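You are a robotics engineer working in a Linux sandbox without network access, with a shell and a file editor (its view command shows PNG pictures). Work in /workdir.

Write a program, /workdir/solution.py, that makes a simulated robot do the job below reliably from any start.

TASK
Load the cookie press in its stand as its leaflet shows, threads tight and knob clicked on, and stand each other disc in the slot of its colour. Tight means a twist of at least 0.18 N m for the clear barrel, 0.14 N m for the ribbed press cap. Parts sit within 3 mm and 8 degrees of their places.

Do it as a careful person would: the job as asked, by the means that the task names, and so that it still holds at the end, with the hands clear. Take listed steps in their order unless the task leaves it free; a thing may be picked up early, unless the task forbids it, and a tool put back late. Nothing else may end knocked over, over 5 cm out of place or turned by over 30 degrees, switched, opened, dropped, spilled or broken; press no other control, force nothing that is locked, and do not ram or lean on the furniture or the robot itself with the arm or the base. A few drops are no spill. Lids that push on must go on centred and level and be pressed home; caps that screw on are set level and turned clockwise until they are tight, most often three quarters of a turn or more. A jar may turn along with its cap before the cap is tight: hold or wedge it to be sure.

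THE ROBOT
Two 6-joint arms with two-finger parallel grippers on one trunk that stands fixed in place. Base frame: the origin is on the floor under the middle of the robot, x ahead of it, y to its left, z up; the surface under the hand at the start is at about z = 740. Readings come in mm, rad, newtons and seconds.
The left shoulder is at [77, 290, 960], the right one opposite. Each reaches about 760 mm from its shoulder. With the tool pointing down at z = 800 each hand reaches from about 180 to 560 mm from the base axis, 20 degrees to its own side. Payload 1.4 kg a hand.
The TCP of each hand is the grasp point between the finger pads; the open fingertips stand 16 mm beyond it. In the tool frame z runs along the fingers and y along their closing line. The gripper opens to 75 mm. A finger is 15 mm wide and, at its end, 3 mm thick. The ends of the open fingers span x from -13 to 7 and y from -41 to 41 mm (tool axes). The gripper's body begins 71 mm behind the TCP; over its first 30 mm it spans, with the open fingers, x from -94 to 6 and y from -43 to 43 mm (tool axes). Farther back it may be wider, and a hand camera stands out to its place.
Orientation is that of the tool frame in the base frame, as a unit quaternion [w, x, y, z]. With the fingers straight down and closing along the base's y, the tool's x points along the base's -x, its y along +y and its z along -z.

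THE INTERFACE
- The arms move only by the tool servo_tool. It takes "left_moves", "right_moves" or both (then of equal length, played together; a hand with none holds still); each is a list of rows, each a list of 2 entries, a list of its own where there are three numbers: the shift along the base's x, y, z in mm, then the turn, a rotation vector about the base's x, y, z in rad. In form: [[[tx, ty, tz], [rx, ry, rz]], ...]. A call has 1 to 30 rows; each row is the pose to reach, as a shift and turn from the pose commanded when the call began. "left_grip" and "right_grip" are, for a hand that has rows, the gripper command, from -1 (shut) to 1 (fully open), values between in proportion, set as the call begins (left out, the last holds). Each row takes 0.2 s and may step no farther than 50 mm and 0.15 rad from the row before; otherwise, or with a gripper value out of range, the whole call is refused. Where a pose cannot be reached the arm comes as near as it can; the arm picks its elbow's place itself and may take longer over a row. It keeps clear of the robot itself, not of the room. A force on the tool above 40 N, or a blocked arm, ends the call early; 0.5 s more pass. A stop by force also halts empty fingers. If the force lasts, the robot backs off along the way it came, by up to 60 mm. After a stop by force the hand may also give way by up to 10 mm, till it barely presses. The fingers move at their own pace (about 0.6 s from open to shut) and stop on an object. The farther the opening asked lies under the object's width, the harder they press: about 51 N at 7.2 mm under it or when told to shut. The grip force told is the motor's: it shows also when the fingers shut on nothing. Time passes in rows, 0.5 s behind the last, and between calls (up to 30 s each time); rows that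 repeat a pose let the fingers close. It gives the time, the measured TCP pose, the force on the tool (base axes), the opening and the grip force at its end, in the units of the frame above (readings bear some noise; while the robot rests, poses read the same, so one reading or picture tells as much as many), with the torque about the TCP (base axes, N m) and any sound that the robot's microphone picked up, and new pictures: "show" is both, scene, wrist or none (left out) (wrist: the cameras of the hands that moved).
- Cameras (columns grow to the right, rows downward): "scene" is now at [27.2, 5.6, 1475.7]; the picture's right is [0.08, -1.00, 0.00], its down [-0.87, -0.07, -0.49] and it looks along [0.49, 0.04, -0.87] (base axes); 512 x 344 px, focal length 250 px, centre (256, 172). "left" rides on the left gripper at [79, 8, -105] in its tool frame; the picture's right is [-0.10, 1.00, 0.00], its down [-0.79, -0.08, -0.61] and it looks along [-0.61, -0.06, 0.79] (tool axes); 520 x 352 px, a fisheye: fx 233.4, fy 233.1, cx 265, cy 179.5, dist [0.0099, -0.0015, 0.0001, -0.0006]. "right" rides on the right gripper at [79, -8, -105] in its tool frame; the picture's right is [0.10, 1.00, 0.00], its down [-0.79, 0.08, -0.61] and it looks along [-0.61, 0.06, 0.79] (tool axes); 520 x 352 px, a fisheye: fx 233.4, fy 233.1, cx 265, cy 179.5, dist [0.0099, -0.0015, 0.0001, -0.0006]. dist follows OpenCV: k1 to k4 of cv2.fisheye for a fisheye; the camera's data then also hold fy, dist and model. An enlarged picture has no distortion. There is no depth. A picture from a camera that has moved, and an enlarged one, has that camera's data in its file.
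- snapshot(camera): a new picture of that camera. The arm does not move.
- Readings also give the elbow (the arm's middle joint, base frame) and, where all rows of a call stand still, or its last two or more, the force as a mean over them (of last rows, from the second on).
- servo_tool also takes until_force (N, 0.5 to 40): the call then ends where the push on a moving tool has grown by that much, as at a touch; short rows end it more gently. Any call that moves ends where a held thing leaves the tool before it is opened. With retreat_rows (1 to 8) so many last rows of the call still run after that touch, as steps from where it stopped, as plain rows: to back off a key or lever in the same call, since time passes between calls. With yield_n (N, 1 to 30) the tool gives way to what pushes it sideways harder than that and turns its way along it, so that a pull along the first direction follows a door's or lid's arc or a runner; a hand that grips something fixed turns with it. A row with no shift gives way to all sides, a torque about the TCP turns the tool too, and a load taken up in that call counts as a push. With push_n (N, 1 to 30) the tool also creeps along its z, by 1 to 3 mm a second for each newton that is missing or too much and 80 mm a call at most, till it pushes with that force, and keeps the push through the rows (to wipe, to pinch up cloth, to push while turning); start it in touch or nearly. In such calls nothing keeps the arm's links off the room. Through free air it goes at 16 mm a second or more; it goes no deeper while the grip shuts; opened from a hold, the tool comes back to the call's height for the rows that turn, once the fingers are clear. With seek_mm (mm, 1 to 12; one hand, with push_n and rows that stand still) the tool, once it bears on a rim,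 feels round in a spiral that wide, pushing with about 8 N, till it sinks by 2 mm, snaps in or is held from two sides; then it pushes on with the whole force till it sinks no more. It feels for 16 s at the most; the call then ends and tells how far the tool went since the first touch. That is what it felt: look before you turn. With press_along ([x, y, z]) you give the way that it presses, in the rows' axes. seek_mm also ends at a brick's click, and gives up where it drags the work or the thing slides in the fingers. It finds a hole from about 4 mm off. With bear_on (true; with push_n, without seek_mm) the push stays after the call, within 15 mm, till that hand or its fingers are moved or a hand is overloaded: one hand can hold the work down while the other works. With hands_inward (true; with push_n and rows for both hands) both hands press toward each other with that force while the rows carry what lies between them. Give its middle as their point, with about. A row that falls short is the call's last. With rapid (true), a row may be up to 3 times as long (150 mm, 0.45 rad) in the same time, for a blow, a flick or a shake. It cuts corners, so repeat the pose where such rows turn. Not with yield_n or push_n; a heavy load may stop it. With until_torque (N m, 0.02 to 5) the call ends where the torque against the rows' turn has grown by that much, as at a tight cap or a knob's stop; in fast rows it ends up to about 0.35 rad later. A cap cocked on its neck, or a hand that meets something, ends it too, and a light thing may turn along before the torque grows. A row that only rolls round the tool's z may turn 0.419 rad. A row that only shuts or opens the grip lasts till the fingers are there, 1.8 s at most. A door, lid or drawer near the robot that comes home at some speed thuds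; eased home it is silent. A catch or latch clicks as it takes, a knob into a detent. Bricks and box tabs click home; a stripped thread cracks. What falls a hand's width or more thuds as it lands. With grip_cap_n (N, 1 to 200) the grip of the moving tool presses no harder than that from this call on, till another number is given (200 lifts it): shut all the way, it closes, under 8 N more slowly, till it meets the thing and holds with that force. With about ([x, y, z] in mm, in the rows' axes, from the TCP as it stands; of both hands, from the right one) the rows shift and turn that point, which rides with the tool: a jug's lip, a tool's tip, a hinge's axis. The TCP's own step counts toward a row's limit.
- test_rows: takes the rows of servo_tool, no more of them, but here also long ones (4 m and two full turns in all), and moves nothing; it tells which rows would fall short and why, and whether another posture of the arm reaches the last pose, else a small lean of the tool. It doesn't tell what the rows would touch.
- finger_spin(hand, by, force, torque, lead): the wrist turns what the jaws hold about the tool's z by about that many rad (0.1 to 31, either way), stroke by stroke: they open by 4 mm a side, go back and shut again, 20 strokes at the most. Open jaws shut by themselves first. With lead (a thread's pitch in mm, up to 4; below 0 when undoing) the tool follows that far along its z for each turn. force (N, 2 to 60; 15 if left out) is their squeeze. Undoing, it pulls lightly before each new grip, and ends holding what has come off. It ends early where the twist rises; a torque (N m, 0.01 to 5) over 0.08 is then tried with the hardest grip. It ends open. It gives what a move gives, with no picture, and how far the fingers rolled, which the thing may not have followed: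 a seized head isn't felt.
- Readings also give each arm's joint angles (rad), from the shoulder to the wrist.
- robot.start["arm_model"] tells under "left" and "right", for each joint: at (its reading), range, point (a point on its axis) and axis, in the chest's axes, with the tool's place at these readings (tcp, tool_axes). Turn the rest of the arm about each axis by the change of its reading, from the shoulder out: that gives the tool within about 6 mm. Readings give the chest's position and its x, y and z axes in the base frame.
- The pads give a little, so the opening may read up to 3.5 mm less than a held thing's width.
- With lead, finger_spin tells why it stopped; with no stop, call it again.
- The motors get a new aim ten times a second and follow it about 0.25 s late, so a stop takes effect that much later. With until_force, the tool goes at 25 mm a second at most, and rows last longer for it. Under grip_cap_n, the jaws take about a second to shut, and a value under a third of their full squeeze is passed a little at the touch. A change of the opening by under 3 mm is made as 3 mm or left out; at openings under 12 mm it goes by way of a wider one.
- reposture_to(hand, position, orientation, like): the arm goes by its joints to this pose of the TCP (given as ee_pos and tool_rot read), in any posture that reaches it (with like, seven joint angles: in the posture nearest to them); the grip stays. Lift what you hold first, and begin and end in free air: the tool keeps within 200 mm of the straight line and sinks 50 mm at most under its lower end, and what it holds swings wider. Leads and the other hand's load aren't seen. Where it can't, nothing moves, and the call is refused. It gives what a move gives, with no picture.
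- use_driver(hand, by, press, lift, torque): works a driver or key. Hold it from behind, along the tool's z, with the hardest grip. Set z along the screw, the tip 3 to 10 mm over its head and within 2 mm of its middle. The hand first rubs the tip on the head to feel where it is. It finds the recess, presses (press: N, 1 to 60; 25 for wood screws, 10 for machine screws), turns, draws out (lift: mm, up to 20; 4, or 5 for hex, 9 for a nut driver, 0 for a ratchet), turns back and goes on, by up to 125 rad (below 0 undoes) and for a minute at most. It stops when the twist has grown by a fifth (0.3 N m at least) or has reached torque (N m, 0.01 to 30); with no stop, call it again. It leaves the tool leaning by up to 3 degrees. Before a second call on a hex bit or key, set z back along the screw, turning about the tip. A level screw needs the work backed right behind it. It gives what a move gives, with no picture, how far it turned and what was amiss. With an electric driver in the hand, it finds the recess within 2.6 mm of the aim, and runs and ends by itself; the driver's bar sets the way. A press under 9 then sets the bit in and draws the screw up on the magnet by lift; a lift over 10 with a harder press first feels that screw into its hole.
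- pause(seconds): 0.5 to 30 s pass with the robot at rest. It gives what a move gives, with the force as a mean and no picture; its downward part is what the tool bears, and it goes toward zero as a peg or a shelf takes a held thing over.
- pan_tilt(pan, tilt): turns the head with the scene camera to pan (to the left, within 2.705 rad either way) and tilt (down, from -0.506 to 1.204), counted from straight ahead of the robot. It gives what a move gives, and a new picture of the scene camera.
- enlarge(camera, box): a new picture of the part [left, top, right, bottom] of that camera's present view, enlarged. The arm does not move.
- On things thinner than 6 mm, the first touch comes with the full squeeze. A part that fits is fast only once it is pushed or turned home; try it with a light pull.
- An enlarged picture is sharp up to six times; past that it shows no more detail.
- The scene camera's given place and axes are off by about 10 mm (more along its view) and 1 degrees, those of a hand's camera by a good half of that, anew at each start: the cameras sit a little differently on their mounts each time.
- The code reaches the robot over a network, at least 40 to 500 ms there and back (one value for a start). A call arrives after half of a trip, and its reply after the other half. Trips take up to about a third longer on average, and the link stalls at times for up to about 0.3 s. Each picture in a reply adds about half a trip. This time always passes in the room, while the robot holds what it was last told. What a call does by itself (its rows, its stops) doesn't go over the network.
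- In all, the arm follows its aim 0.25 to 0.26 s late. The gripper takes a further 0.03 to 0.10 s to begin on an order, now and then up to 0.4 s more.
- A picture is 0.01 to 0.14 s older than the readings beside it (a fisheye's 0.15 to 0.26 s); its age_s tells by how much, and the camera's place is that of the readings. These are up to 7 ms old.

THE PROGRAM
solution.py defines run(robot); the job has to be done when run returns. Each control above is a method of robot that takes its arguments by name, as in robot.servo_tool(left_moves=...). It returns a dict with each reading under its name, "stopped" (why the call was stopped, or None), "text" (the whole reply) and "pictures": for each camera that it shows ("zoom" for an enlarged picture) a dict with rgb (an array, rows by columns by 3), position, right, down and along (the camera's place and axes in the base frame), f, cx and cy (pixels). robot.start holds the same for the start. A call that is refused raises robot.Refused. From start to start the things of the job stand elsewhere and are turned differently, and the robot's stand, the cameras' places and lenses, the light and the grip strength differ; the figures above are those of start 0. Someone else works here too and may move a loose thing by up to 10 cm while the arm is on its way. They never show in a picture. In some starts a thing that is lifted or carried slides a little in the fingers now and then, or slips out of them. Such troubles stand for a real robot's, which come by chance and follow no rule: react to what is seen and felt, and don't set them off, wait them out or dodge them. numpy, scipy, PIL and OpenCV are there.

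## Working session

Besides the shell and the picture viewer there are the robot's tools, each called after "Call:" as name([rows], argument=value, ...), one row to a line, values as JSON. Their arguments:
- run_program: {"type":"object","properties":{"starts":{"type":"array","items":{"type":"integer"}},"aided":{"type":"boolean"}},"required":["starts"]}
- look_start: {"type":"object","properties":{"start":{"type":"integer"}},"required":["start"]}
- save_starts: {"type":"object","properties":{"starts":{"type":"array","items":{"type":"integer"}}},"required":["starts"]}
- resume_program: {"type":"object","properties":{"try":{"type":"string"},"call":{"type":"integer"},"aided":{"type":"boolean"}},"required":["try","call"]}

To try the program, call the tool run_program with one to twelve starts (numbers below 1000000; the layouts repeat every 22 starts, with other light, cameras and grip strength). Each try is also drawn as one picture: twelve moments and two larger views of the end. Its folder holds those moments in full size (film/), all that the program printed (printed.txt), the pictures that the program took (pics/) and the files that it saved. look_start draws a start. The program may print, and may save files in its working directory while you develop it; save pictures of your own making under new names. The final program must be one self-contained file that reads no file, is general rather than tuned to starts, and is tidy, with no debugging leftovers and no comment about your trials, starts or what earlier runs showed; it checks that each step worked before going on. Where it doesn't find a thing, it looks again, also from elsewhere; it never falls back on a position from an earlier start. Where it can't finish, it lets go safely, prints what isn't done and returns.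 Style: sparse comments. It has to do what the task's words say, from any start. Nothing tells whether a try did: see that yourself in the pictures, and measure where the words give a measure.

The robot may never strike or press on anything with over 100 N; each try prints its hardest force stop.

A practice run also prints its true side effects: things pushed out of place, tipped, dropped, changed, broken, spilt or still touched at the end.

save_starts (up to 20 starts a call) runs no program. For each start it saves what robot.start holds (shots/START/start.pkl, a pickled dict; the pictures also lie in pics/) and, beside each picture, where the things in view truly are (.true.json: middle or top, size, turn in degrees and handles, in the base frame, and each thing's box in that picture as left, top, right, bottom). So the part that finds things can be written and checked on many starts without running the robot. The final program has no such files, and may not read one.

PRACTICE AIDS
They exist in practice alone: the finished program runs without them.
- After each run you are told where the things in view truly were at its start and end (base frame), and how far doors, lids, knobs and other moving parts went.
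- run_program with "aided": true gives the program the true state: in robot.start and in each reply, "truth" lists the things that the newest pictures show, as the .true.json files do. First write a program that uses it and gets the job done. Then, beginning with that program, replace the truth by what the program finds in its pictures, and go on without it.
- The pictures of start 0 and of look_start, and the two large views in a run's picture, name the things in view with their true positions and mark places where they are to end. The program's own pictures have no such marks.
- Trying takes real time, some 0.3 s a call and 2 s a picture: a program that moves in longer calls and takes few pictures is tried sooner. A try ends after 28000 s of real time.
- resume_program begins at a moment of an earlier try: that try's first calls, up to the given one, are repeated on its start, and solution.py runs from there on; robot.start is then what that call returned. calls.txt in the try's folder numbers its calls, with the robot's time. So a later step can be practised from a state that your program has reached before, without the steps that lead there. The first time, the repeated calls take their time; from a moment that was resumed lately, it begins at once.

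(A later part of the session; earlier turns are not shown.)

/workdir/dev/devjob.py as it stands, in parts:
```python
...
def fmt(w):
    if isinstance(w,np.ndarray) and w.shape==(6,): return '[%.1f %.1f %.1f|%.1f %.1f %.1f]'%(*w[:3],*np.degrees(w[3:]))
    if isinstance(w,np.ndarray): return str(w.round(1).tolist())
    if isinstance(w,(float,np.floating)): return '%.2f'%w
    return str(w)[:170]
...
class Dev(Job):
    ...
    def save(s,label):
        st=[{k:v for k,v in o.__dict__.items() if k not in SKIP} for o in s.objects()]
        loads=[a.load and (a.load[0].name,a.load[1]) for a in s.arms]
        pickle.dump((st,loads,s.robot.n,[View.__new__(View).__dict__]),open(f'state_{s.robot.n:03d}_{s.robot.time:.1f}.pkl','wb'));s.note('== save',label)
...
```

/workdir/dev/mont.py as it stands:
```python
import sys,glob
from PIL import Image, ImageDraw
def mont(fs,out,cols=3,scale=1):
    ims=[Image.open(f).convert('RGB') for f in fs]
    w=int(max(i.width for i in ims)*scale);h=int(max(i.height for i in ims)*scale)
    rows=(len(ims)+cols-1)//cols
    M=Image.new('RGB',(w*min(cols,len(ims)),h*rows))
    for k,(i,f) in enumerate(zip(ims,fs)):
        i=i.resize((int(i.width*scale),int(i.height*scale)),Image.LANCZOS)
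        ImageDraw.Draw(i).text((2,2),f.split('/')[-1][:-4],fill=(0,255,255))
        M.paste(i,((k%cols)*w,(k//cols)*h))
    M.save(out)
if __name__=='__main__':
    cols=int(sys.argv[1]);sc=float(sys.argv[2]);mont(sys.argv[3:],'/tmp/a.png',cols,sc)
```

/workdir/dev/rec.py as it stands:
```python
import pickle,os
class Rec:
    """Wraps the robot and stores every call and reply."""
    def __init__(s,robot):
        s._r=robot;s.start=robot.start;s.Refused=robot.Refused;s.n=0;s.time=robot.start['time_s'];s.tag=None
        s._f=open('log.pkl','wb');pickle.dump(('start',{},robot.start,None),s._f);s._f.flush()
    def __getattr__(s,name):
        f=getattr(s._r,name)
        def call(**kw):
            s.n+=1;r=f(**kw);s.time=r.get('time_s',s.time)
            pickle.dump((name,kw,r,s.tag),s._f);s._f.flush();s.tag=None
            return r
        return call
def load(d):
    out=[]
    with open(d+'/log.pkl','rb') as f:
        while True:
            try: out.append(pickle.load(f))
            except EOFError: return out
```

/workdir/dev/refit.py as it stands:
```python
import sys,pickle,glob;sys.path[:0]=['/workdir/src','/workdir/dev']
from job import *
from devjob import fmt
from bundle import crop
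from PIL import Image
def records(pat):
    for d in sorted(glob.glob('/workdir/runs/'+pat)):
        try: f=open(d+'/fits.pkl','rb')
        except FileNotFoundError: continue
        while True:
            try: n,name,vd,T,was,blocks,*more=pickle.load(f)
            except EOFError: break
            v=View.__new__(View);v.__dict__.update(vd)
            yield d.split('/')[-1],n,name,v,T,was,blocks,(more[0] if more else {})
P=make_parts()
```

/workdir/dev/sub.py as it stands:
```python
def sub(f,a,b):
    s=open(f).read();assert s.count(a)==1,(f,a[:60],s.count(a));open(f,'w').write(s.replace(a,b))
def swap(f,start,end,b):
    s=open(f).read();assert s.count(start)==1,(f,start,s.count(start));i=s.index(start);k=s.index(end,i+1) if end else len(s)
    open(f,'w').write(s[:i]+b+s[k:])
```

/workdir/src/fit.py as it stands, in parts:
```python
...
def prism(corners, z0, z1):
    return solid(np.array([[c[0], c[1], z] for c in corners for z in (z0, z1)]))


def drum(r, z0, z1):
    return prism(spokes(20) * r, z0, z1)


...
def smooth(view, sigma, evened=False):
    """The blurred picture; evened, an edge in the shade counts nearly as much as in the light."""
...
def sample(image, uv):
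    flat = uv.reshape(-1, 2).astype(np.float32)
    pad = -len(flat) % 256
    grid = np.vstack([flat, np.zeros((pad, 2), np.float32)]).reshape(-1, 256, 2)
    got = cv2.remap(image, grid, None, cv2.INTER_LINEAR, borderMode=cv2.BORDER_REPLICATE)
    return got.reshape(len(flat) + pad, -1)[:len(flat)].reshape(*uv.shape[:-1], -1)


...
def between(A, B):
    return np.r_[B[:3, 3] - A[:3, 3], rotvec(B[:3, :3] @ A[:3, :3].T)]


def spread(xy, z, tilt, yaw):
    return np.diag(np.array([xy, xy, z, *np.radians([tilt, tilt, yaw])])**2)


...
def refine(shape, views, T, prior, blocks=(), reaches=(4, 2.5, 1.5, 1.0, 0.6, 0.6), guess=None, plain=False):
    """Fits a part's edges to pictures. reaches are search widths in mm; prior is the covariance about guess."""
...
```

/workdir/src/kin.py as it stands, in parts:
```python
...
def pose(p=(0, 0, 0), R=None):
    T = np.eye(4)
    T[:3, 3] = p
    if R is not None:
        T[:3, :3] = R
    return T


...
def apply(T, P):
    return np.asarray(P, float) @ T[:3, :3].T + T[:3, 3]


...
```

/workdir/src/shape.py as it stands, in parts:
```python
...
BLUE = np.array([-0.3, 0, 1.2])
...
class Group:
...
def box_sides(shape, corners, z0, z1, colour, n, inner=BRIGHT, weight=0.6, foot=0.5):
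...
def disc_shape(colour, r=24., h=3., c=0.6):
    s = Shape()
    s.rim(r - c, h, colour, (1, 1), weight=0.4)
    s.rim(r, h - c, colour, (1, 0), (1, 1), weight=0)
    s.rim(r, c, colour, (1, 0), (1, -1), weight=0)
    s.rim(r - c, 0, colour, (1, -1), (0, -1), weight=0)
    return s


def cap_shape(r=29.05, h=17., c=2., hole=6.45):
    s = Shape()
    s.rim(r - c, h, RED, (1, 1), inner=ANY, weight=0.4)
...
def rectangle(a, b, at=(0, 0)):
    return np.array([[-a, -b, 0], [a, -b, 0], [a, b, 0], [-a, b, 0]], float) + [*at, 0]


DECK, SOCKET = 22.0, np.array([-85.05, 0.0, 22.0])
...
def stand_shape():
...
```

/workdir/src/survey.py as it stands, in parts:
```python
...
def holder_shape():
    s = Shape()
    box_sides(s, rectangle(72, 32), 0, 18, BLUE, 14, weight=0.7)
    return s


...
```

```bash
cd /workdir; cat runs/021_start15/notes.txt
```

```text
215   421 restored /workdir/runs/020_start15/state_215_420.8.pkl
215   421 == save palm knob
215   421 plan palm knob right above 32 0.64 0.64 None
218   430 palm knob sup 0.52/49 [-9.4 -0.7 -0.8|0.1 0.1 -0.1]
229   444 at grasp [0.2 -1.1 0.7|-0.2 -0.1 0.3]
230   445 gripped 36.50 38.60 [-0.6 -1.0 0.3|-0.3 0.1 0.5]
233   450 held palm knob sup 0.83/54 [-0.1 -0.2 -0.7|0.2 -0.4 -0.0]
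233   450 stand sup 0.79/255 [0.8 0.9 0.7|0.1 -0.2 0.0]
235   452 held palm knob sup 0.77/51 [0.1 0.0 -0.1|-0.1 -0.1 -0.0]
235   452 stand sup 0.75/237 [-1.2 0.2 -0.4|-0.0 -0.0 0.1]
238   456 poised 0.42 [0.2 -0.1 3.9|0.7 -1.1 0.2]
239   458 dipped [2.3 2.5 1.4|1.0 -1.3 0.2] [-1.0, -0.4, 2.6]
242   460 held palm knob sup 0.82/54 [0.1 -0.0 -0.1|-0.1 -0.1 0.0]
242   460 stand sup 0.71/228 [1.6 -1.3 -0.1|-0.0 -0.2 -0.3]
246   465 poised 0.43 [0.1 -0.3 -1.0|0.5 -0.5 0.3]
247   466 dipped [-1.4 -0.1 -3.5|0.4 -0.4 0.4] [-3.1, -2.8, 0.6]
248   468 down [-0.9 -1.9 2.6|0.3 -0.2 -0.0] [0.1, 0.3, 1.4] []
249   469 pressed 6 [-2.3 -1.1 -0.8|0.2 -0.1 0.2] [-3.9, -4.8, 7.0] []
250   470 pressed 12 [-1.7 -2.4 -3.2|0.1 0.1 0.1] [-5.5, -4.5, 11.4] []
251   472 pressed 18 [-3.1 -0.5 -4.9|-0.1 0.1 0.3] [-2.7, -2.3, 20.8] ['heard: snap']
255   476 stand sup 0.71/228 [0.8 -0.0 0.9|0.2 0.0 -0.1]
255   476 seated palm knob sup 0.83/79 [-0.6 -1.0 0.8|0.0 0.2 -0.0]
255   476 == save star disc
255   476 plan star disc left faces 0 0.12 0.37 None
258   488 holder sup 0.77/245 [-2.8 4.1 0.6|-0.1 -0.1 0.3]
263   494 at grasp [-0.3 -0.3 -1.1|0.2 -0.1 -0.2]
264   496 gripped 2.50 17.30 [1.1 -1.7 -0.5|-0.0 -0.4 -0.3]
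267   500 stand sup 0.51/46 [0.0 -1.3 0.4|-0.3 -0.1 0.1]
269   502 stand sup 0.43/25 [0.7 -1.2 0.8|-0.1 -0.1 0.1]
275   508 poised 0.63 [0.6 -1.8 6.2|-0.9 -0.9 -0.1]
276   510 dipped [-0.9 -0.0 -6.2|-0.1 -0.2 -0.0] [-0.3, 1.1, 0.9]
277   512 down [0.5 0.8 1.5|0.0 -0.0 0.1] [-0.9, 2.4, 3.4] []
278   513 pressed 3 [-0.6 -0.5 1.1|-0.1 -0.0 -0.1] [-1.0, 1.4, 6.6] []
282   517 stand sup 0.79/58 [0.4 -0.4 1.5|-0.2 -0.1 0.2]
282   517 seated star disc sup 1.00/31 [0.1 0.1 2.3|0.2 -0.0 -0.1]
282   517 == save heart disc
282   517 plan heart disc right rim -45 5.30 2.96 None
285   529 holder sup 0.37/55 [-1.6 -0.4 -0.2|-0.1 0.0 -1.7]
292   537 at grasp [0.5 -0.2 3.8|0.3 0.5 0.3]
293   539 gripped 46.80 11.80 [0.7 1.2 5.7|0.3 0.3 0.7]
296   543 held heart disc sup 0.57/48 [0.0 0.3 -0.4|0.2 -0.0 -0.0]
296   543 stand sup 0.76/81 [-1.1 -1.3 -0.3|-0.1 0.1 -0.5]
298   546 held heart disc sup 0.56/47 [0.1 0.3 -0.3|0.1 -0.0 0.0]
298   546 stand sup 0.28/29 [0.6 0.6 0.5|0.1 -0.1 0.0]
```

```bash
cd /workdir; F=runs/021_start15/fits; python3 dev/mont.py 4 0.6 $F/258* $F/267* $F/269* $F/282*stand* $F/285* $F/296*held* $F/296*stand* $F/298*stand*; ls runs/021_start15/film | tr '\n' ' '
```

```text
00_311s.png 01_328s.png 02_347s.png 03_366s.png 04_390s.png 05_413s.png 06_435s.png 07_459s.png 08_488s.png 09_514s.png 10_543s.png 11_546s.png 
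```

View /tmp/a.png

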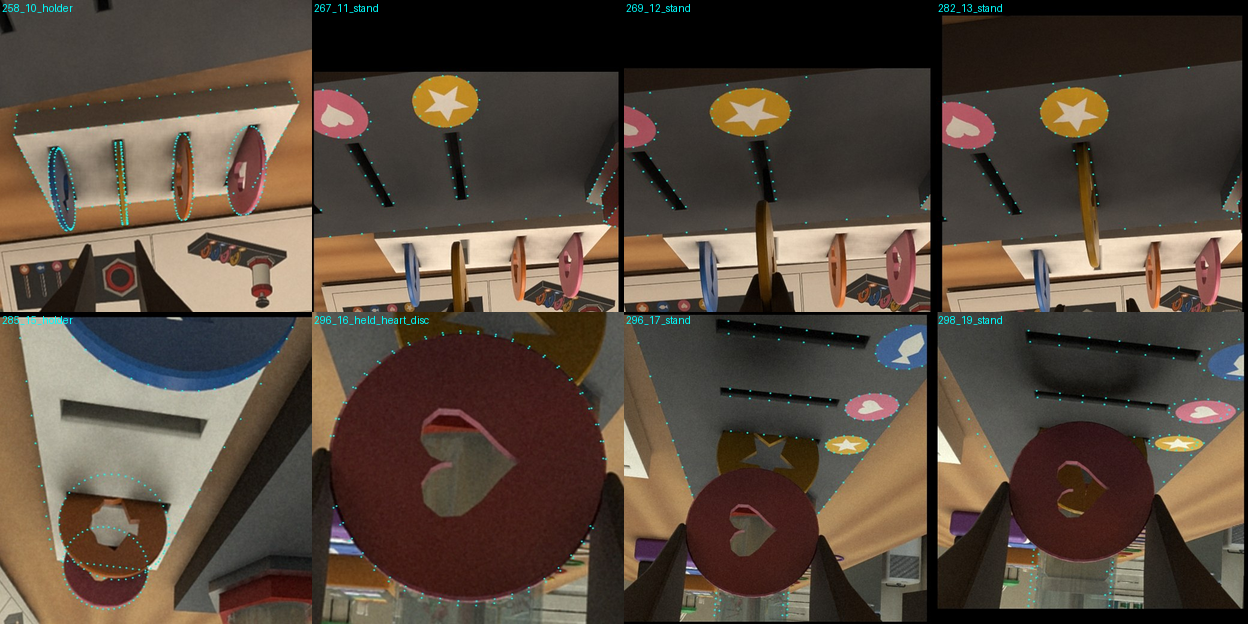

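```bash
cd /workdir; PYTHONPATH=dev python3 - <<'E'
from sub import *
sub('src/survey.py',"""    box_sides(s, rectangle(72, 32), 0, 18, BLUE, 14, weight=0.7)
""","""    box_sides(s, rectangle(72, 32), 0, 18, BLUE, 14, weight=0.7)
    s.solids = [prism(rectangle(71, 31), 0.4, 17.6)]
""")
sub('src/shape.py',"""(0, -1), weight=0)
    return s


def cap_shape""","""(0, -1), weight=0)
    s.solids = [drum(r - 1.2, 0.4, h - 0.4)]
    return s


def cap_shape""")
E
cat > /tmp/t.py <<'E'
import sys;sys.path[:0]=['/workdir/dev']
from refit import *
for d,n,name,v,T,was,blocks,m in records('021_start15'):
    if name=='stand' and n>260:
        sh=Group([(stand_shape(),pose())]+[(P[k].shape,pose(SOCKET+STACK[k][0]*UP)) for k in ('nozzle ring','clear barrel','press cap')])
        o=f'{n} {m["support"]:.2f}'
        for s,pr in ((sh,m['prior']),(stand_shape(),m['prior']),(stand_shape(),m['prior']+spread(2,2,1,1))):
            f=refine(s,[v],was,pr,blocks,(4,2.5,1.8,1.2,.8,.5,.5));o+=f'  {f.support:.2f}/{f.count} '+fmt(between(was,f.T))
        print(o)
    if name=='holder' and n==285:
        f=refine(holder_shape(),[v],T,spread(3,2,1,2),blocks);print(f.support);T=f.T
        g=np.stack(np.meshgrid(np.arange(-80,80,.125),np.arange(-36,36,.125)),-1);g=np.dstack([g,0*g[...,:1]+18])
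        im=sample(smooth(v,.5),v.px(apply(T,g))).astype(np.uint8)
        for x in range(0,1280,80): im[::6,x]=(0,255,0)
        for y in range(48,576,80): im[y,::6]=(0,255,0)
        Image.fromarray(im).save('/tmp/a.png')
E
python3 /tmp/t.py
```

```text
267 0.51  0.51/46 [0.0 -1.3 0.4|-0.3 -0.1 0.1]  0.42/36 [0.0 -1.3 0.4|-0.3 -0.1 0.1]  0.74/64 [-1.2 -1.8 1.2|-0.5 0.1 0.1]
269 0.43  0.43/25 [0.7 -1.2 0.8|-0.1 -0.1 0.1]  0.43/25 [0.7 -1.2 0.8|-0.1 -0.1 0.1]  0.81/47 [-0.6 -1.3 1.3|-0.1 0.1 -0.0]
282 0.79  0.79/58 [0.4 -0.4 1.5|-0.2 -0.1 0.2]  0.72/51 [0.4 -0.5 1.5|-0.1 -0.2 0.2]  0.81/57 [-0.2 -0.5 1.7|-0.2 0.2 -0.0]
0.7297297297297297
296 0.76  0.77/82 [-1.1 -1.3 -0.3|-0.1 0.1 -0.5]  0.83/76 [-1.1 -1.3 -0.3|-0.1 0.1 -0.5]  0.83/76 [-1.1 -1.2 -0.4|-0.0 0.1 -0.6]
298 0.28  0.20/21 [-0.3 -0.2 -0.2|-0.0 0.1 -0.0]  0.24/19 [-0.4 -0.1 -0.1|-0.0 0.1 -0.0]  0.84/65 [-2.2 1.7 0.1|-0.0 0.3 0.1]
```

View /tmp/a.png

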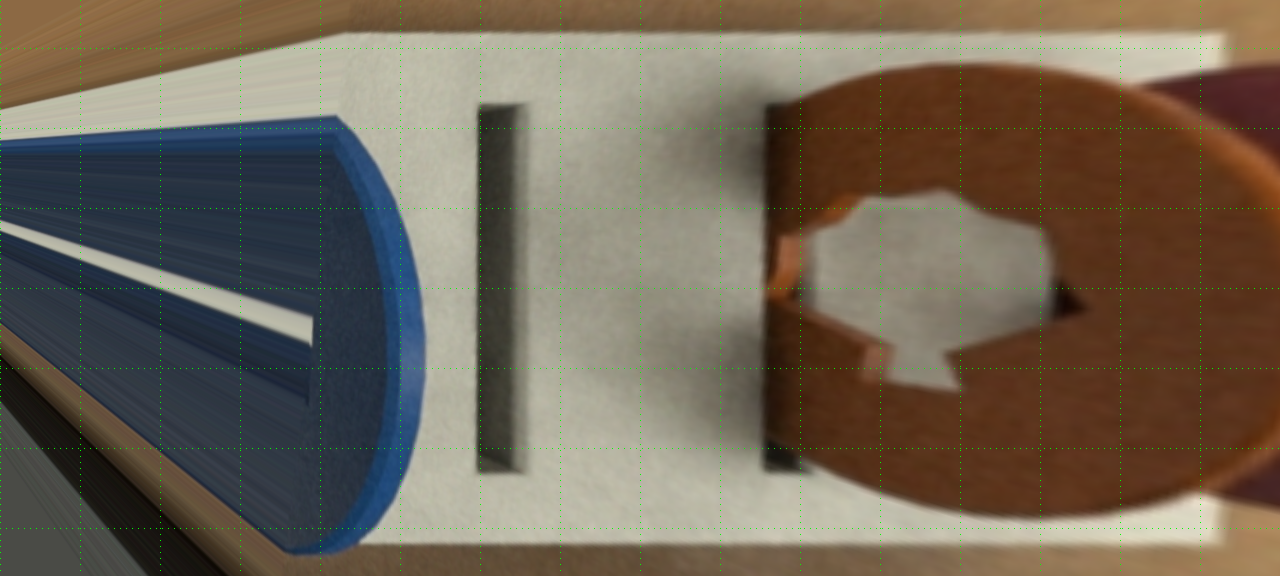

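```bash
cd /workdir; wc -l src/*.py dev/*.py; cat solution.py; cat dev/devjob.py
```

```text
   322 src/arm.py
    44 src/cam.py
   230 src/fit.py
   331 src/job.py
    89 src/kin.py
   102 src/plan.py
   174 src/shape.py
   337 src/survey.py
   227 src/world.py
    13 dev/b1.py
    27 dev/b2.py
    25 dev/b3.py
    58 dev/bundle.py
    46 dev/dahl.py
    45 dev/devjob.py
    28 dev/err.py
    24 dev/fing.py
    13 dev/fric.py
    15 dev/fric2.py
    27 dev/joints.py
    17 dev/kin0.py
    34 dev/lagfit.py
    14 dev/mont.py
    23 dev/pl0.py
    26 dev/reach.py
    19 dev/rec.py
    20 dev/rect.py
    15 dev/refit.py
    61 dev/standfit.py
    22 dev/stiff.py
     5 dev/sub.py
    14 dev/sv0.py
    39 dev/sv1.py
    30 dev/sv2.py
    25 dev/sv3.py
    16 dev/truth.py
    32 dev/x0.py
    31 dev/x1.py
  2620 total
import sys;sys.path[:0]=['/workdir/src','/workdir/dev']
from devjob import *
def run(robot):
    j,resumed=make(robot)
    if not resumed: j.start()
    for p in list(j.world.parts.values()):
        if not p.home:
            j.save(p.name);j.fit(p)
    j.save('end')
import sys;sys.path[:0]=['/workdir/src','/workdir/dev']
from job import *
from rec import Rec
from bundle import crop
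import pickle,glob,os,time,traceback
from PIL import Image
def fmt(w):
    if isinstance(w,np.ndarray) and w.shape==(6,): return '[%.1f %.1f %.1f|%.1f %.1f %.1f]'%(*w[:3],*np.degrees(w[3:]))
    if isinstance(w,np.ndarray): return str(w.round(1).tolist())
    if isinstance(w,(float,np.floating)): return '%.2f'%w
    return str(w)[:170]
SKIP={'lag','radius','height','robot','belief','world','survey','arms','parts','shape','grips','points','body','planes','cover','likes','stand_shape','holder_shape','sheets','load','reply','lens','log','k','force','stand_points'}
class Dev(Job):
    def __init__(s,robot):
        super().__init__(robot);s.log=open('notes.txt','w');s.k=0;os.makedirs('fits',exist_ok=True)
    def note(s,*w,fix=None,shape=None,view=None,blocks=(),was=None,prior=None):
        t=f'{s.robot.n:3d} {s.robot.time:5.0f} '+' '.join(map(fmt,w))
        if fix is not None:
            t+=f' sup {fix.support:.2f}/{fix.count} '+fmt(between(was,fix.T));s.k+=1
            Image.fromarray(crop(view,shape,fix.T,blocks)).save(f'fits/{s.robot.n:03d}_{s.k}_{w[0].replace(" ","_")}.jpg',quality=88)
            with open('fits.pkl','ab') as f: pickle.dump((s.robot.n,w[0],{k:v for k,v in view.__dict__.items() if k!='blurred'},fix.T,was,blocks,dict(prior=prior,cov=fix.cov,support=fix.support)),f)
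        print(t,file=s.log,flush=True)
    def objects(s): return [s,s.belief,s.world,s.survey,*s.arms,*s.world.parts.values()]
    def save(s,label):
        st=[{k:v for k,v in o.__dict__.items() if k not in SKIP} for o in s.objects()]
        loads=[a.load and (a.load[0].name,a.load[1]) for a in s.arms]
        pickle.dump((st,loads,s.robot.n,[View.__new__(View).__dict__]),open(f'state_{s.robot.n:03d}_{s.robot.time:.1f}.pkl','wb'));s.note('== save',label)
    def restore(s,f):
        data,loads,n,_=pickle.load(open(f,'rb'))
        for o,d in zip(s.objects(),data): o.__dict__.update({k:v for k,v in d.items() if k not in SKIP})
        for a,l in zip(s.arms,loads): a.load=l and (s.world.parts[l[0]],l[1])
        s.robot.n=n;s.note('restored',f)
def make(robot,cls=None,state=None):
    """A job for a fresh start, or for a resumed one."""
    r=Rec(robot);t=robot.start['time_s']
    if t==0: return (cls or Dev)(r),False
    st=os.getcwd().split('start')[-1]
    fs=[f for f in glob.glob(f'/workdir/runs/*_start{st}/state_*.pkl') if -.1<t-float(f[:-4].split('_')[-1])<1.6]
    now=robot.start
    fs=[f for f in sorted(fs) if np.abs(pickle.load(open(f,'rb'))[0][4]['read'][:3,3]-now['left_ee_pos']).max()<3]
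    first=[d for d in sorted(glob.glob(f'/workdir/runs/*_start{st}/log.pkl')) if os.path.getsize(d)>1e5 and pickle.load(open(d,'rb'))[2]['time_s']==0][-1]
    r.start=pickle.load(open(first,'rb'))[2]
    j=(cls or Dev)(r);j.restore(state or fs[-1])
    for a in j.arms: a.take(now)
    return j,True
```

```bash
cd /workdir; cat src/job.py
```

```text
from plan import *


PADS = np.array([0.0, 0.0, 10.0])


def lifted(T, h):
    return pose(h * UP) @ T


class Job:
    def __init__(self, robot):
        self.robot, self.belief = robot, Belief()
        self.world = World(self.belief)
        self.survey = Survey(robot, self.world)
        self.arms = [Arm(robot, side, self.belief) for side in ('left', 'right')]

    def note(self, *words, **things):
        pass

    # moving about

    def travel(self, arm, goal, opening=None):
        """Takes the arm to a pose, or to joint readings, around whatever stands in the way."""
        parking = goal.ndim == 1
        for other in self.arms:
            if other is not arm and not parking:
                self.park(other)
        arm.aim()
        points = self.world.obstacles(*(arm.load or ())[:1])
        stops = route(arm, goal if parking else arm.joints(goal)[0], max(arm.width, opening or 0), points, arm.load)
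        if stops is None:
            raise Trouble('no free way for the arm')
        arm.parked = False
        self.must(arm.swing(stops, grip=opening, hold=int(not parking)))

    def must(self, reply):
        if reply['stopped']:
            raise Trouble(reply['stopped'])
        return reply

    def park(self, arm):
        if not arm.parked:
            self.travel(arm, np.array([arm.sign * 1.2, -0.25, 0.3, -0.12, 0, 0]))
            arm.parked = True

    def look_around(self):
        for arm in self.arms:
            self.park(arm)
        self.survey.shoot()
        self.survey.read()

    def start(self):
        for arm in self.arms:
            arm.find_fingers()
            self.must(arm.swing([np.array([arm.sign * 1.2, -0.25, 0.3, -0.12, 0, 0])]))
            arm.parked = True
        self.look_around()
        for arm in self.arms:
            for turn in (-40, 40):
                self.travel(arm, self.viewpoint(arm, apply(self.belief.stand(), DECK * UP), turn))
                self.see_stand(arm, arm.wide(), radius=45)
        self.survey.read()

    def viewpoint(self, arm, target, turn):
        d = target - SH[arm.side]
        yaw = np.degrees(np.arctan2(d[1], d[0])) + turn
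        poses = [pose(target - R @ (arm.mount[:3, 3] + reach * ry(0.2) @ arm.mount[:3, 2]), R)
                 for reach in (290, 340, 400, 470) for tilt in (0, 15, 30) for R in (hand(yaw, tilt), hand(yaw - turn / 2, tilt))]
        points = self.world.obstacles()
        costs = [pose_cost(arm, lifted(T, -35), 75, points, 35) + 0.15 * i for i, T in enumerate(poses)]
        if not np.isfinite(min(costs)):
            raise Trouble('no place to look from')
        return poses[int(np.argmin(costs))]

    # looking with the hand

    def blocks(self, arm, *leave):
        held = placed(arm.tool() @ arm.load[1], arm.load[0].cover) if arm.load and arm.load[0] not in leave else []
        near = [s for p in self.world.parts.values() if p.T is not None and p not in leave
                and np.linalg.norm(p.centre() - arm.tool()[:3, 3]) < 260 for s in placed(p.T, p.cover)]
        return arm.blocks() + held + near

    def see_stand(self, arm, view, radius=None):
        """Finds the stand, with the parts that sit fast in it, and so learns the arm's errors too."""
        self.belief.loosen_stand(0.3, 0.15)
        fast = [p for p in self.world.parts.values() if p.home and p.name in ('nozzle ring', 'clear barrel', 'press cap')]
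        shape = Group([(self.survey.stand_shape, pose())] + [(p.shape, seat_of(self.world, p)[0]) for p in fast])
        blocks = self.blocks(arm, *fast)
        prior, update = self.belief.sight(arm.camera, self.belief.stand, np.zeros((6, 6)))
        fix = search(shape, view, self.belief.stand(), prior, blocks, radius)
        self.note('stand', fix=fix, shape=shape, view=view, blocks=blocks, was=self.belief.stand(), prior=prior)
        if fix.support < 0.4 or fix.count < 20:
            raise Trouble('the stand is not where it was')
        update(fix)
        view.T = arm.camera()
        for part in self.world.parts.values():
            if part.home:
                part.T = self.belief.stand() @ seat_of(self.world, part)[0]

    def see_part(self, arm, part, unsure=7.0):
        """Finds a resting part from close by."""
        view = arm.close_up(np.vstack([apply(part.T, part.body) + 2.5 * unsure * u for u in spokes(4)]))
        lean = {'dough log': 5.0}.get(part.name, 0.3)
        guess = part.T
        prior, update = self.belief.sight(arm.camera, lambda x: guess, spread(unsure, 0.3 + lean / 4, lean, unsure))
        turns = (-8, 8) if unsure > 3 and (len(part.likes) == 6 or abs(guess[2, 2]) < 0.5) else ()
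        fix = search(part.shape, view, guess, prior, self.blocks(arm, part), others=swivelled(guess, part.centre(), turns))
        self.note(part.name, fix=fix, shape=part.shape, view=view, blocks=self.blocks(arm, part), was=guess, prior=prior)
        if fix.support < 0.15:
            raise Trouble(f'the {part.name} is not where it was')
        part.T = update(fix)

    def see_spare(self, arm, part, unsure=7.0):
        """Finds a disc in the holder, by the holder and all the discs in it."""
        guess = self.world.holder
        inmates = {p: inv(guess) @ p.T for p in self.world.parts.values()
                   if p.name in HUES and p.T is not None and not p.home}
        shape = Group([(self.survey.holder_shape, pose())] + [(p.shape, T) for p, T in inmates.items()])
        view = arm.close_up(apply(guess, box((-85, 85), (-42, 42), (0, 50))))
        prior, update = self.belief.sight(arm.camera, lambda x: guess, spread(unsure, 0.3, 0.2, unsure / 2))
        fix = search(shape, view, guess, prior, self.blocks(arm, *inmates))
        self.note('holder', fix=fix, shape=shape, view=view, blocks=self.blocks(arm, *inmates), was=guess, prior=prior)
        if fix.support < 0.15:
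            raise Trouble('the holder is not where it was')
        self.world.holder = update(fix)
        for p, T in inmates.items():
            p.T = self.world.holder @ T

    def see_load(self, arm, view):
        """Finds how the part sits in the fingers."""
        part, H = arm.load
        tool = arm.tool()
        both = np.kron(np.eye(2), tool[:3, :3])
        tight, loose = (both @ np.diag(np.array([a, 0.4, a, *np.radians([0.5, b, 0.5])])**2) @ both.T
                        for a, b in ((0.7, 0.8), (4, 6)))
        blocks = arm.blocks()
        fix = refine(part.shape, [view], tool @ H, tight, blocks, (2, 1.2, 0.8, 0.5, 0.5), plain=True)
        free = search(part.shape, view, tool @ H, loose, blocks, plain=True)
        if free.count > 1.15 * fix.count + 3:
            fix = free
        self.note('held ' + part.name, fix=fix, shape=part.shape, view=view, blocks=blocks, was=tool @ H)
        if fix.support > 0.35:
            arm.load = part, inv(tool) @ fix.T

    # taking and leaving

    def pick(self, part, option):
        arm, grip = option.arm, option.grip

        def tool():
            return part.T @ option.like @ grip.G

        rise = rise_over(part, part.T, tool())
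        self.travel(arm, lifted(tool(), rise), opening_for(grip))
        (self.see_spare if part.name in HUES else self.see_part)(arm, part)
        self.must(arm.go(lifted(tool(), rise - 16), step=9, hold=1))
        arm.trim(PADS, apply(tool(), PADS), 2, 3)
        self.must(arm.go(tool(), step=7, hold=2))
        if part.name == 'tree disc':
            self.see_part(arm, part, 1.0)
        for _ in range(4):
            if abs(between(tool(), arm.tool())[2]) > (0.9 if part.name == 'tree disc' else 2):
                self.must(arm.go(lifted(tool(), 12), hold=1))
                self.must(arm.go(tool(), step=5, hold=2))
        arm.relax()
        arm.trim(PADS, apply(tool(), PADS), 1.2, 4)
        self.note('at grasp', between(tool(), arm.tool()))
        arm.grip(0, grip_cap_n=part.force)
        self.note('gripped', arm.width, arm.reply[arm.side + '_grasp_force'], between(tool(), arm.tool()))
        if not -4.5 < arm.width - grip.width < 3:
            raise Trouble(f'the fingers missed the {part.name}')
        H = inv(arm.tool()) @ part.T
        wanted = inv(option.like @ grip.G)
        centre = grip.G[:3, 3] * [0, 0, 1] if grip.kind != 'faces' else grip.G[:3, 3]
        d = between(wanted @ option.like @ pose(centre), H @ option.like @ pose(centre)) * [1, 0, 1, 0, 1, 0]
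        arm.load = part, nudge(wanted @ option.like @ pose(centre), d) @ pose(-centre)
        part.T = None
        self.must(arm.go(lifted(arm.tool(), 8), lifted(arm.tool(), rise + 4), step=14))
        self.belief.touched(arm.side)

    def let_go(self, arm, grip, rise, hold_still=False):
        part, H = arm.load
        part.T, arm.load = arm.tool() @ H, None
        if not hold_still:
            self.must(arm.relax())
        self.must(arm.grip(opening_for(grip), grip_cap_n=200))
        self.must(arm.go(lifted(arm.tool(), max(rise, rise_over(part, part.T, arm.tool()))), hold=1))
        self.belief.touched(arm.side)

    def set_down(self, option, T):
        arm, part = option.arm, option.arm.load[0]

        def tool(h):
            return lifted(T @ option.like @ inv(arm.load[1]), h)

        self.travel(arm, tool(25))
        self.see_load(arm, arm.close_up(apply(arm.tool() @ arm.load[1], part.body)))
        self.must(arm.go(tool(7), hold=1))
        self.must(arm.go(tool(-3), step=3, hold=1, free=False))
        self.note('set down', between(tool(0), arm.tool()))
        self.let_go(arm, option.grip, 20)
        part.T = pose([*part.T[:2, 3], TABLE])

    def seat(self, option):
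        arm, part = option.arm, option.arm.load[0]
        seat, entry = seat_of(self.world, part)
        short = SHORT.get(part.name, 0)

        def tool(h):
            return lifted(self.belief.stand() @ seat @ option.like @ inv(arm.load[1]), h)

        def look():
            around = apply(self.belief.stand(), np.vstack([spokes(8) * 42 + seat[:3, 3] * [1, 1, 0] + 30 * UP]))
            view = arm.close_up(np.vstack([around, apply(arm.tool() @ arm.load[1], part.body)]))
            if option.grip.kind != 'faces':
                self.see_load(arm, view)
            self.see_stand(arm, view)

        def gap():
            return apply(arm.tool(), foot())[2] - apply(tool(0), foot())[2]

        def foot():
            body = apply(arm.tool() @ arm.load[1], part.body)
            return apply(inv(arm.tool()), body[body[:, 2] < body[:, 2].min() + 3].mean(0))

        def poised():
            q = arm.joints(tool(entry))[0]
            q[1] += 8 / jacobian(arm.side, q)[2, 1]
            return arm.tool_at(q)

        self.travel(arm, tool(entry + 28))
        look()
        for shift in np.vstack([np.zeros((2, 3)), 1.3 * spokes(3), 2.2 * spokes(5, 1)]):
            self.must(arm.go(poised(), step=7, hold=2))
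            look()
            miss = arm.trim(foot(), apply(tool(entry), foot()) + shift, 0.5, 6, dipping=True)
            self.note('poised', miss, between(tool(entry), arm.tool()))
            self.must(arm.dip(foot(), apply(tool(entry), foot())[2] - (3 if entry - short < 3 else 8)))
            self.note('dipped', between(tool(entry), arm.tool()), arm.reply[arm.side + '_force'])
            self.belief.touched(arm.side)
            if entry - short < 3 or gap() < entry - 2.2:
                break
            self.must(arm.go(tool(entry + 24)))
        else:
            raise Trouble(f'the {part.name} does not go in')
        if part.name == 'tree disc':
            look()
            miss = arm.trim(foot(), apply(tool(short), foot()), 0.4, 8)
            self.note('trimmed', miss, between(tool(short), arm.tool()), arm.reply[arm.side + '_force'])
        else:
            self.must(arm.go(tool(short), step=6, hold=1, free=False))
            self.note('down', between(tool(short), arm.tool()), arm.reply[arm.side + '_force'], sounds(arm.reply))
        if part.name not in SHORT:
            for force in (6, 12, 18, 24, 30) if part.name == 'palm knob' else (3,):
                reply = self.must(arm.follow([arm.joints(tool(max(gap() - 3, 0)))[0]] * 2, press=(force - 3, force), hold=2))
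                self.note('pressed', force, between(tool(short), arm.tool()), arm.reply[arm.side + '_force'], sounds(reply))
                if sounds(reply):
                    break
        if part.name in TWIST:
            self.save('screw')
            self.screw(option, part)
        self.let_go(arm, option.grip, 20, part.name in SHORT)
        self.inspect(arm, part)
        part.home, part.T = True, self.belief.stand() @ seat

    def inspect(self, arm, part):
        seat = seat_of(self.world, part)[0]
        part.T = self.belief.stand() @ seat
        around = apply(self.belief.stand(), spokes(8) * 42 + seat[:3, 3] * [1, 1, 0] + 30 * UP)
        view = arm.close_up(np.vstack([apply(part.T, part.body), around]))
        self.see_stand(arm, view)
        part.T = self.belief.stand() @ seat
        blocks = arm.blocks() + placed(self.belief.stand(), self.survey.stand_shape.solids)
        blocks += [s for p in self.world.parts.values() if p.home for s in placed(p.T, p.shape.solids)]
        fix = search(part.shape, view, part.T, spread(1.5, 4, 4, 3), blocks)
        self.note('seated ' + part.name, fix=fix, shape=part.shape, view=view, blocks=blocks, was=part.T)

    def twist(self, arm, axis, wanted):
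        """Winds the wrist up against the thread; gives the twist that it bore, less the joints' friction."""
        before, start = arm.tool(), arm.aim()
        about = apply(arm.read @ inv(before), axis)
        for angle in np.arange(0.05, 0.2, 0.025):
            reply = self.must(arm.send([pose(about, rot(-angle * arm.to_read(UP))) @ pose(-about) @ start] * 3))
            arm_of_force = (arm.tool()[:3, 3] - axis) / 1000
            torque = (reply[arm.side + '_wrist_torque'] + np.cross(arm_of_force, reply[arm.side + '_force']))[2] - 0.12
            self.note('twist', angle, torque, between(before, arm.tool()))
            if torque >= wanted:
                break
        return torque

    def screw(self, option, part):
        arm, grip = option.arm, option.grip
        T = self.belief.stand() @ seat_of(self.world, part)[0] @ option.like
        first, last = stroke_range(arm, part, grip, lifted(T, 11), self.world.obstacles(part))
        self.note('strokes', first, last)

        def state():
            now = inv(T) @ arm.tool() @ H
            return np.degrees(np.arctan2(now[1, 0], now[0, 0])) * T[2, 2], now[2, 3] * T[2, 2]

        def turn(to, step):
            angle, h = state()
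            angles = np.linspace(angle, to, int(abs(to - angle) / step) + 2)[1:]
            return [arm.joints(lifted(S @ inv(H), h))[0] for S in swivelled(T, T[:3, 3], angles)]

        H = arm.load[1]
        for _ in range(16):
            reply = arm.follow(turn(last, 6.5), press=4, until_torque=0.25)
            self.note('stroke', between(T, arm.tool() @ H), reply['stopped'], 100 * np.array(reply[arm.side + '_wrist_torque']), reply[arm.side + '_force'], sounds(reply))
            if reply['stopped'] and self.twist(arm, T[:3, 3], TWIST[part.name] + 0.1) >= TWIST[part.name] + 0.1:
                return
            if state()[0] < last + 15:
                arm.send([fk(arm.side, arm.q)[0]] * 2, grip=opening_for(grip) - 6, grip_cap_n=200)
                self.must(arm.follow(turn(first, 7.8)))
                arm.grip(0, grip_cap_n=part.force)

    def fit(self, part):
        for _ in range(3):
            cost, take, leave, stop = plan_moves(self.world, self.arms, part)
            self.note('plan', part.name, take.arm.side, take.grip.kind, take.grip.tilt, take.cost, leave.cost,
                      None if stop is None else stop[:3, 3])
            self.pick(part, take)
            if stop is None:
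                return self.seat(leave)
            self.set_down(leave, stop)
            self.save('stop')


def sounds(reply):
    return [l for l in reply['text'].split('\n') if not l.startswith(('left', 'right', 'time', 'chest', 'head pan', 'stopped'))]
```

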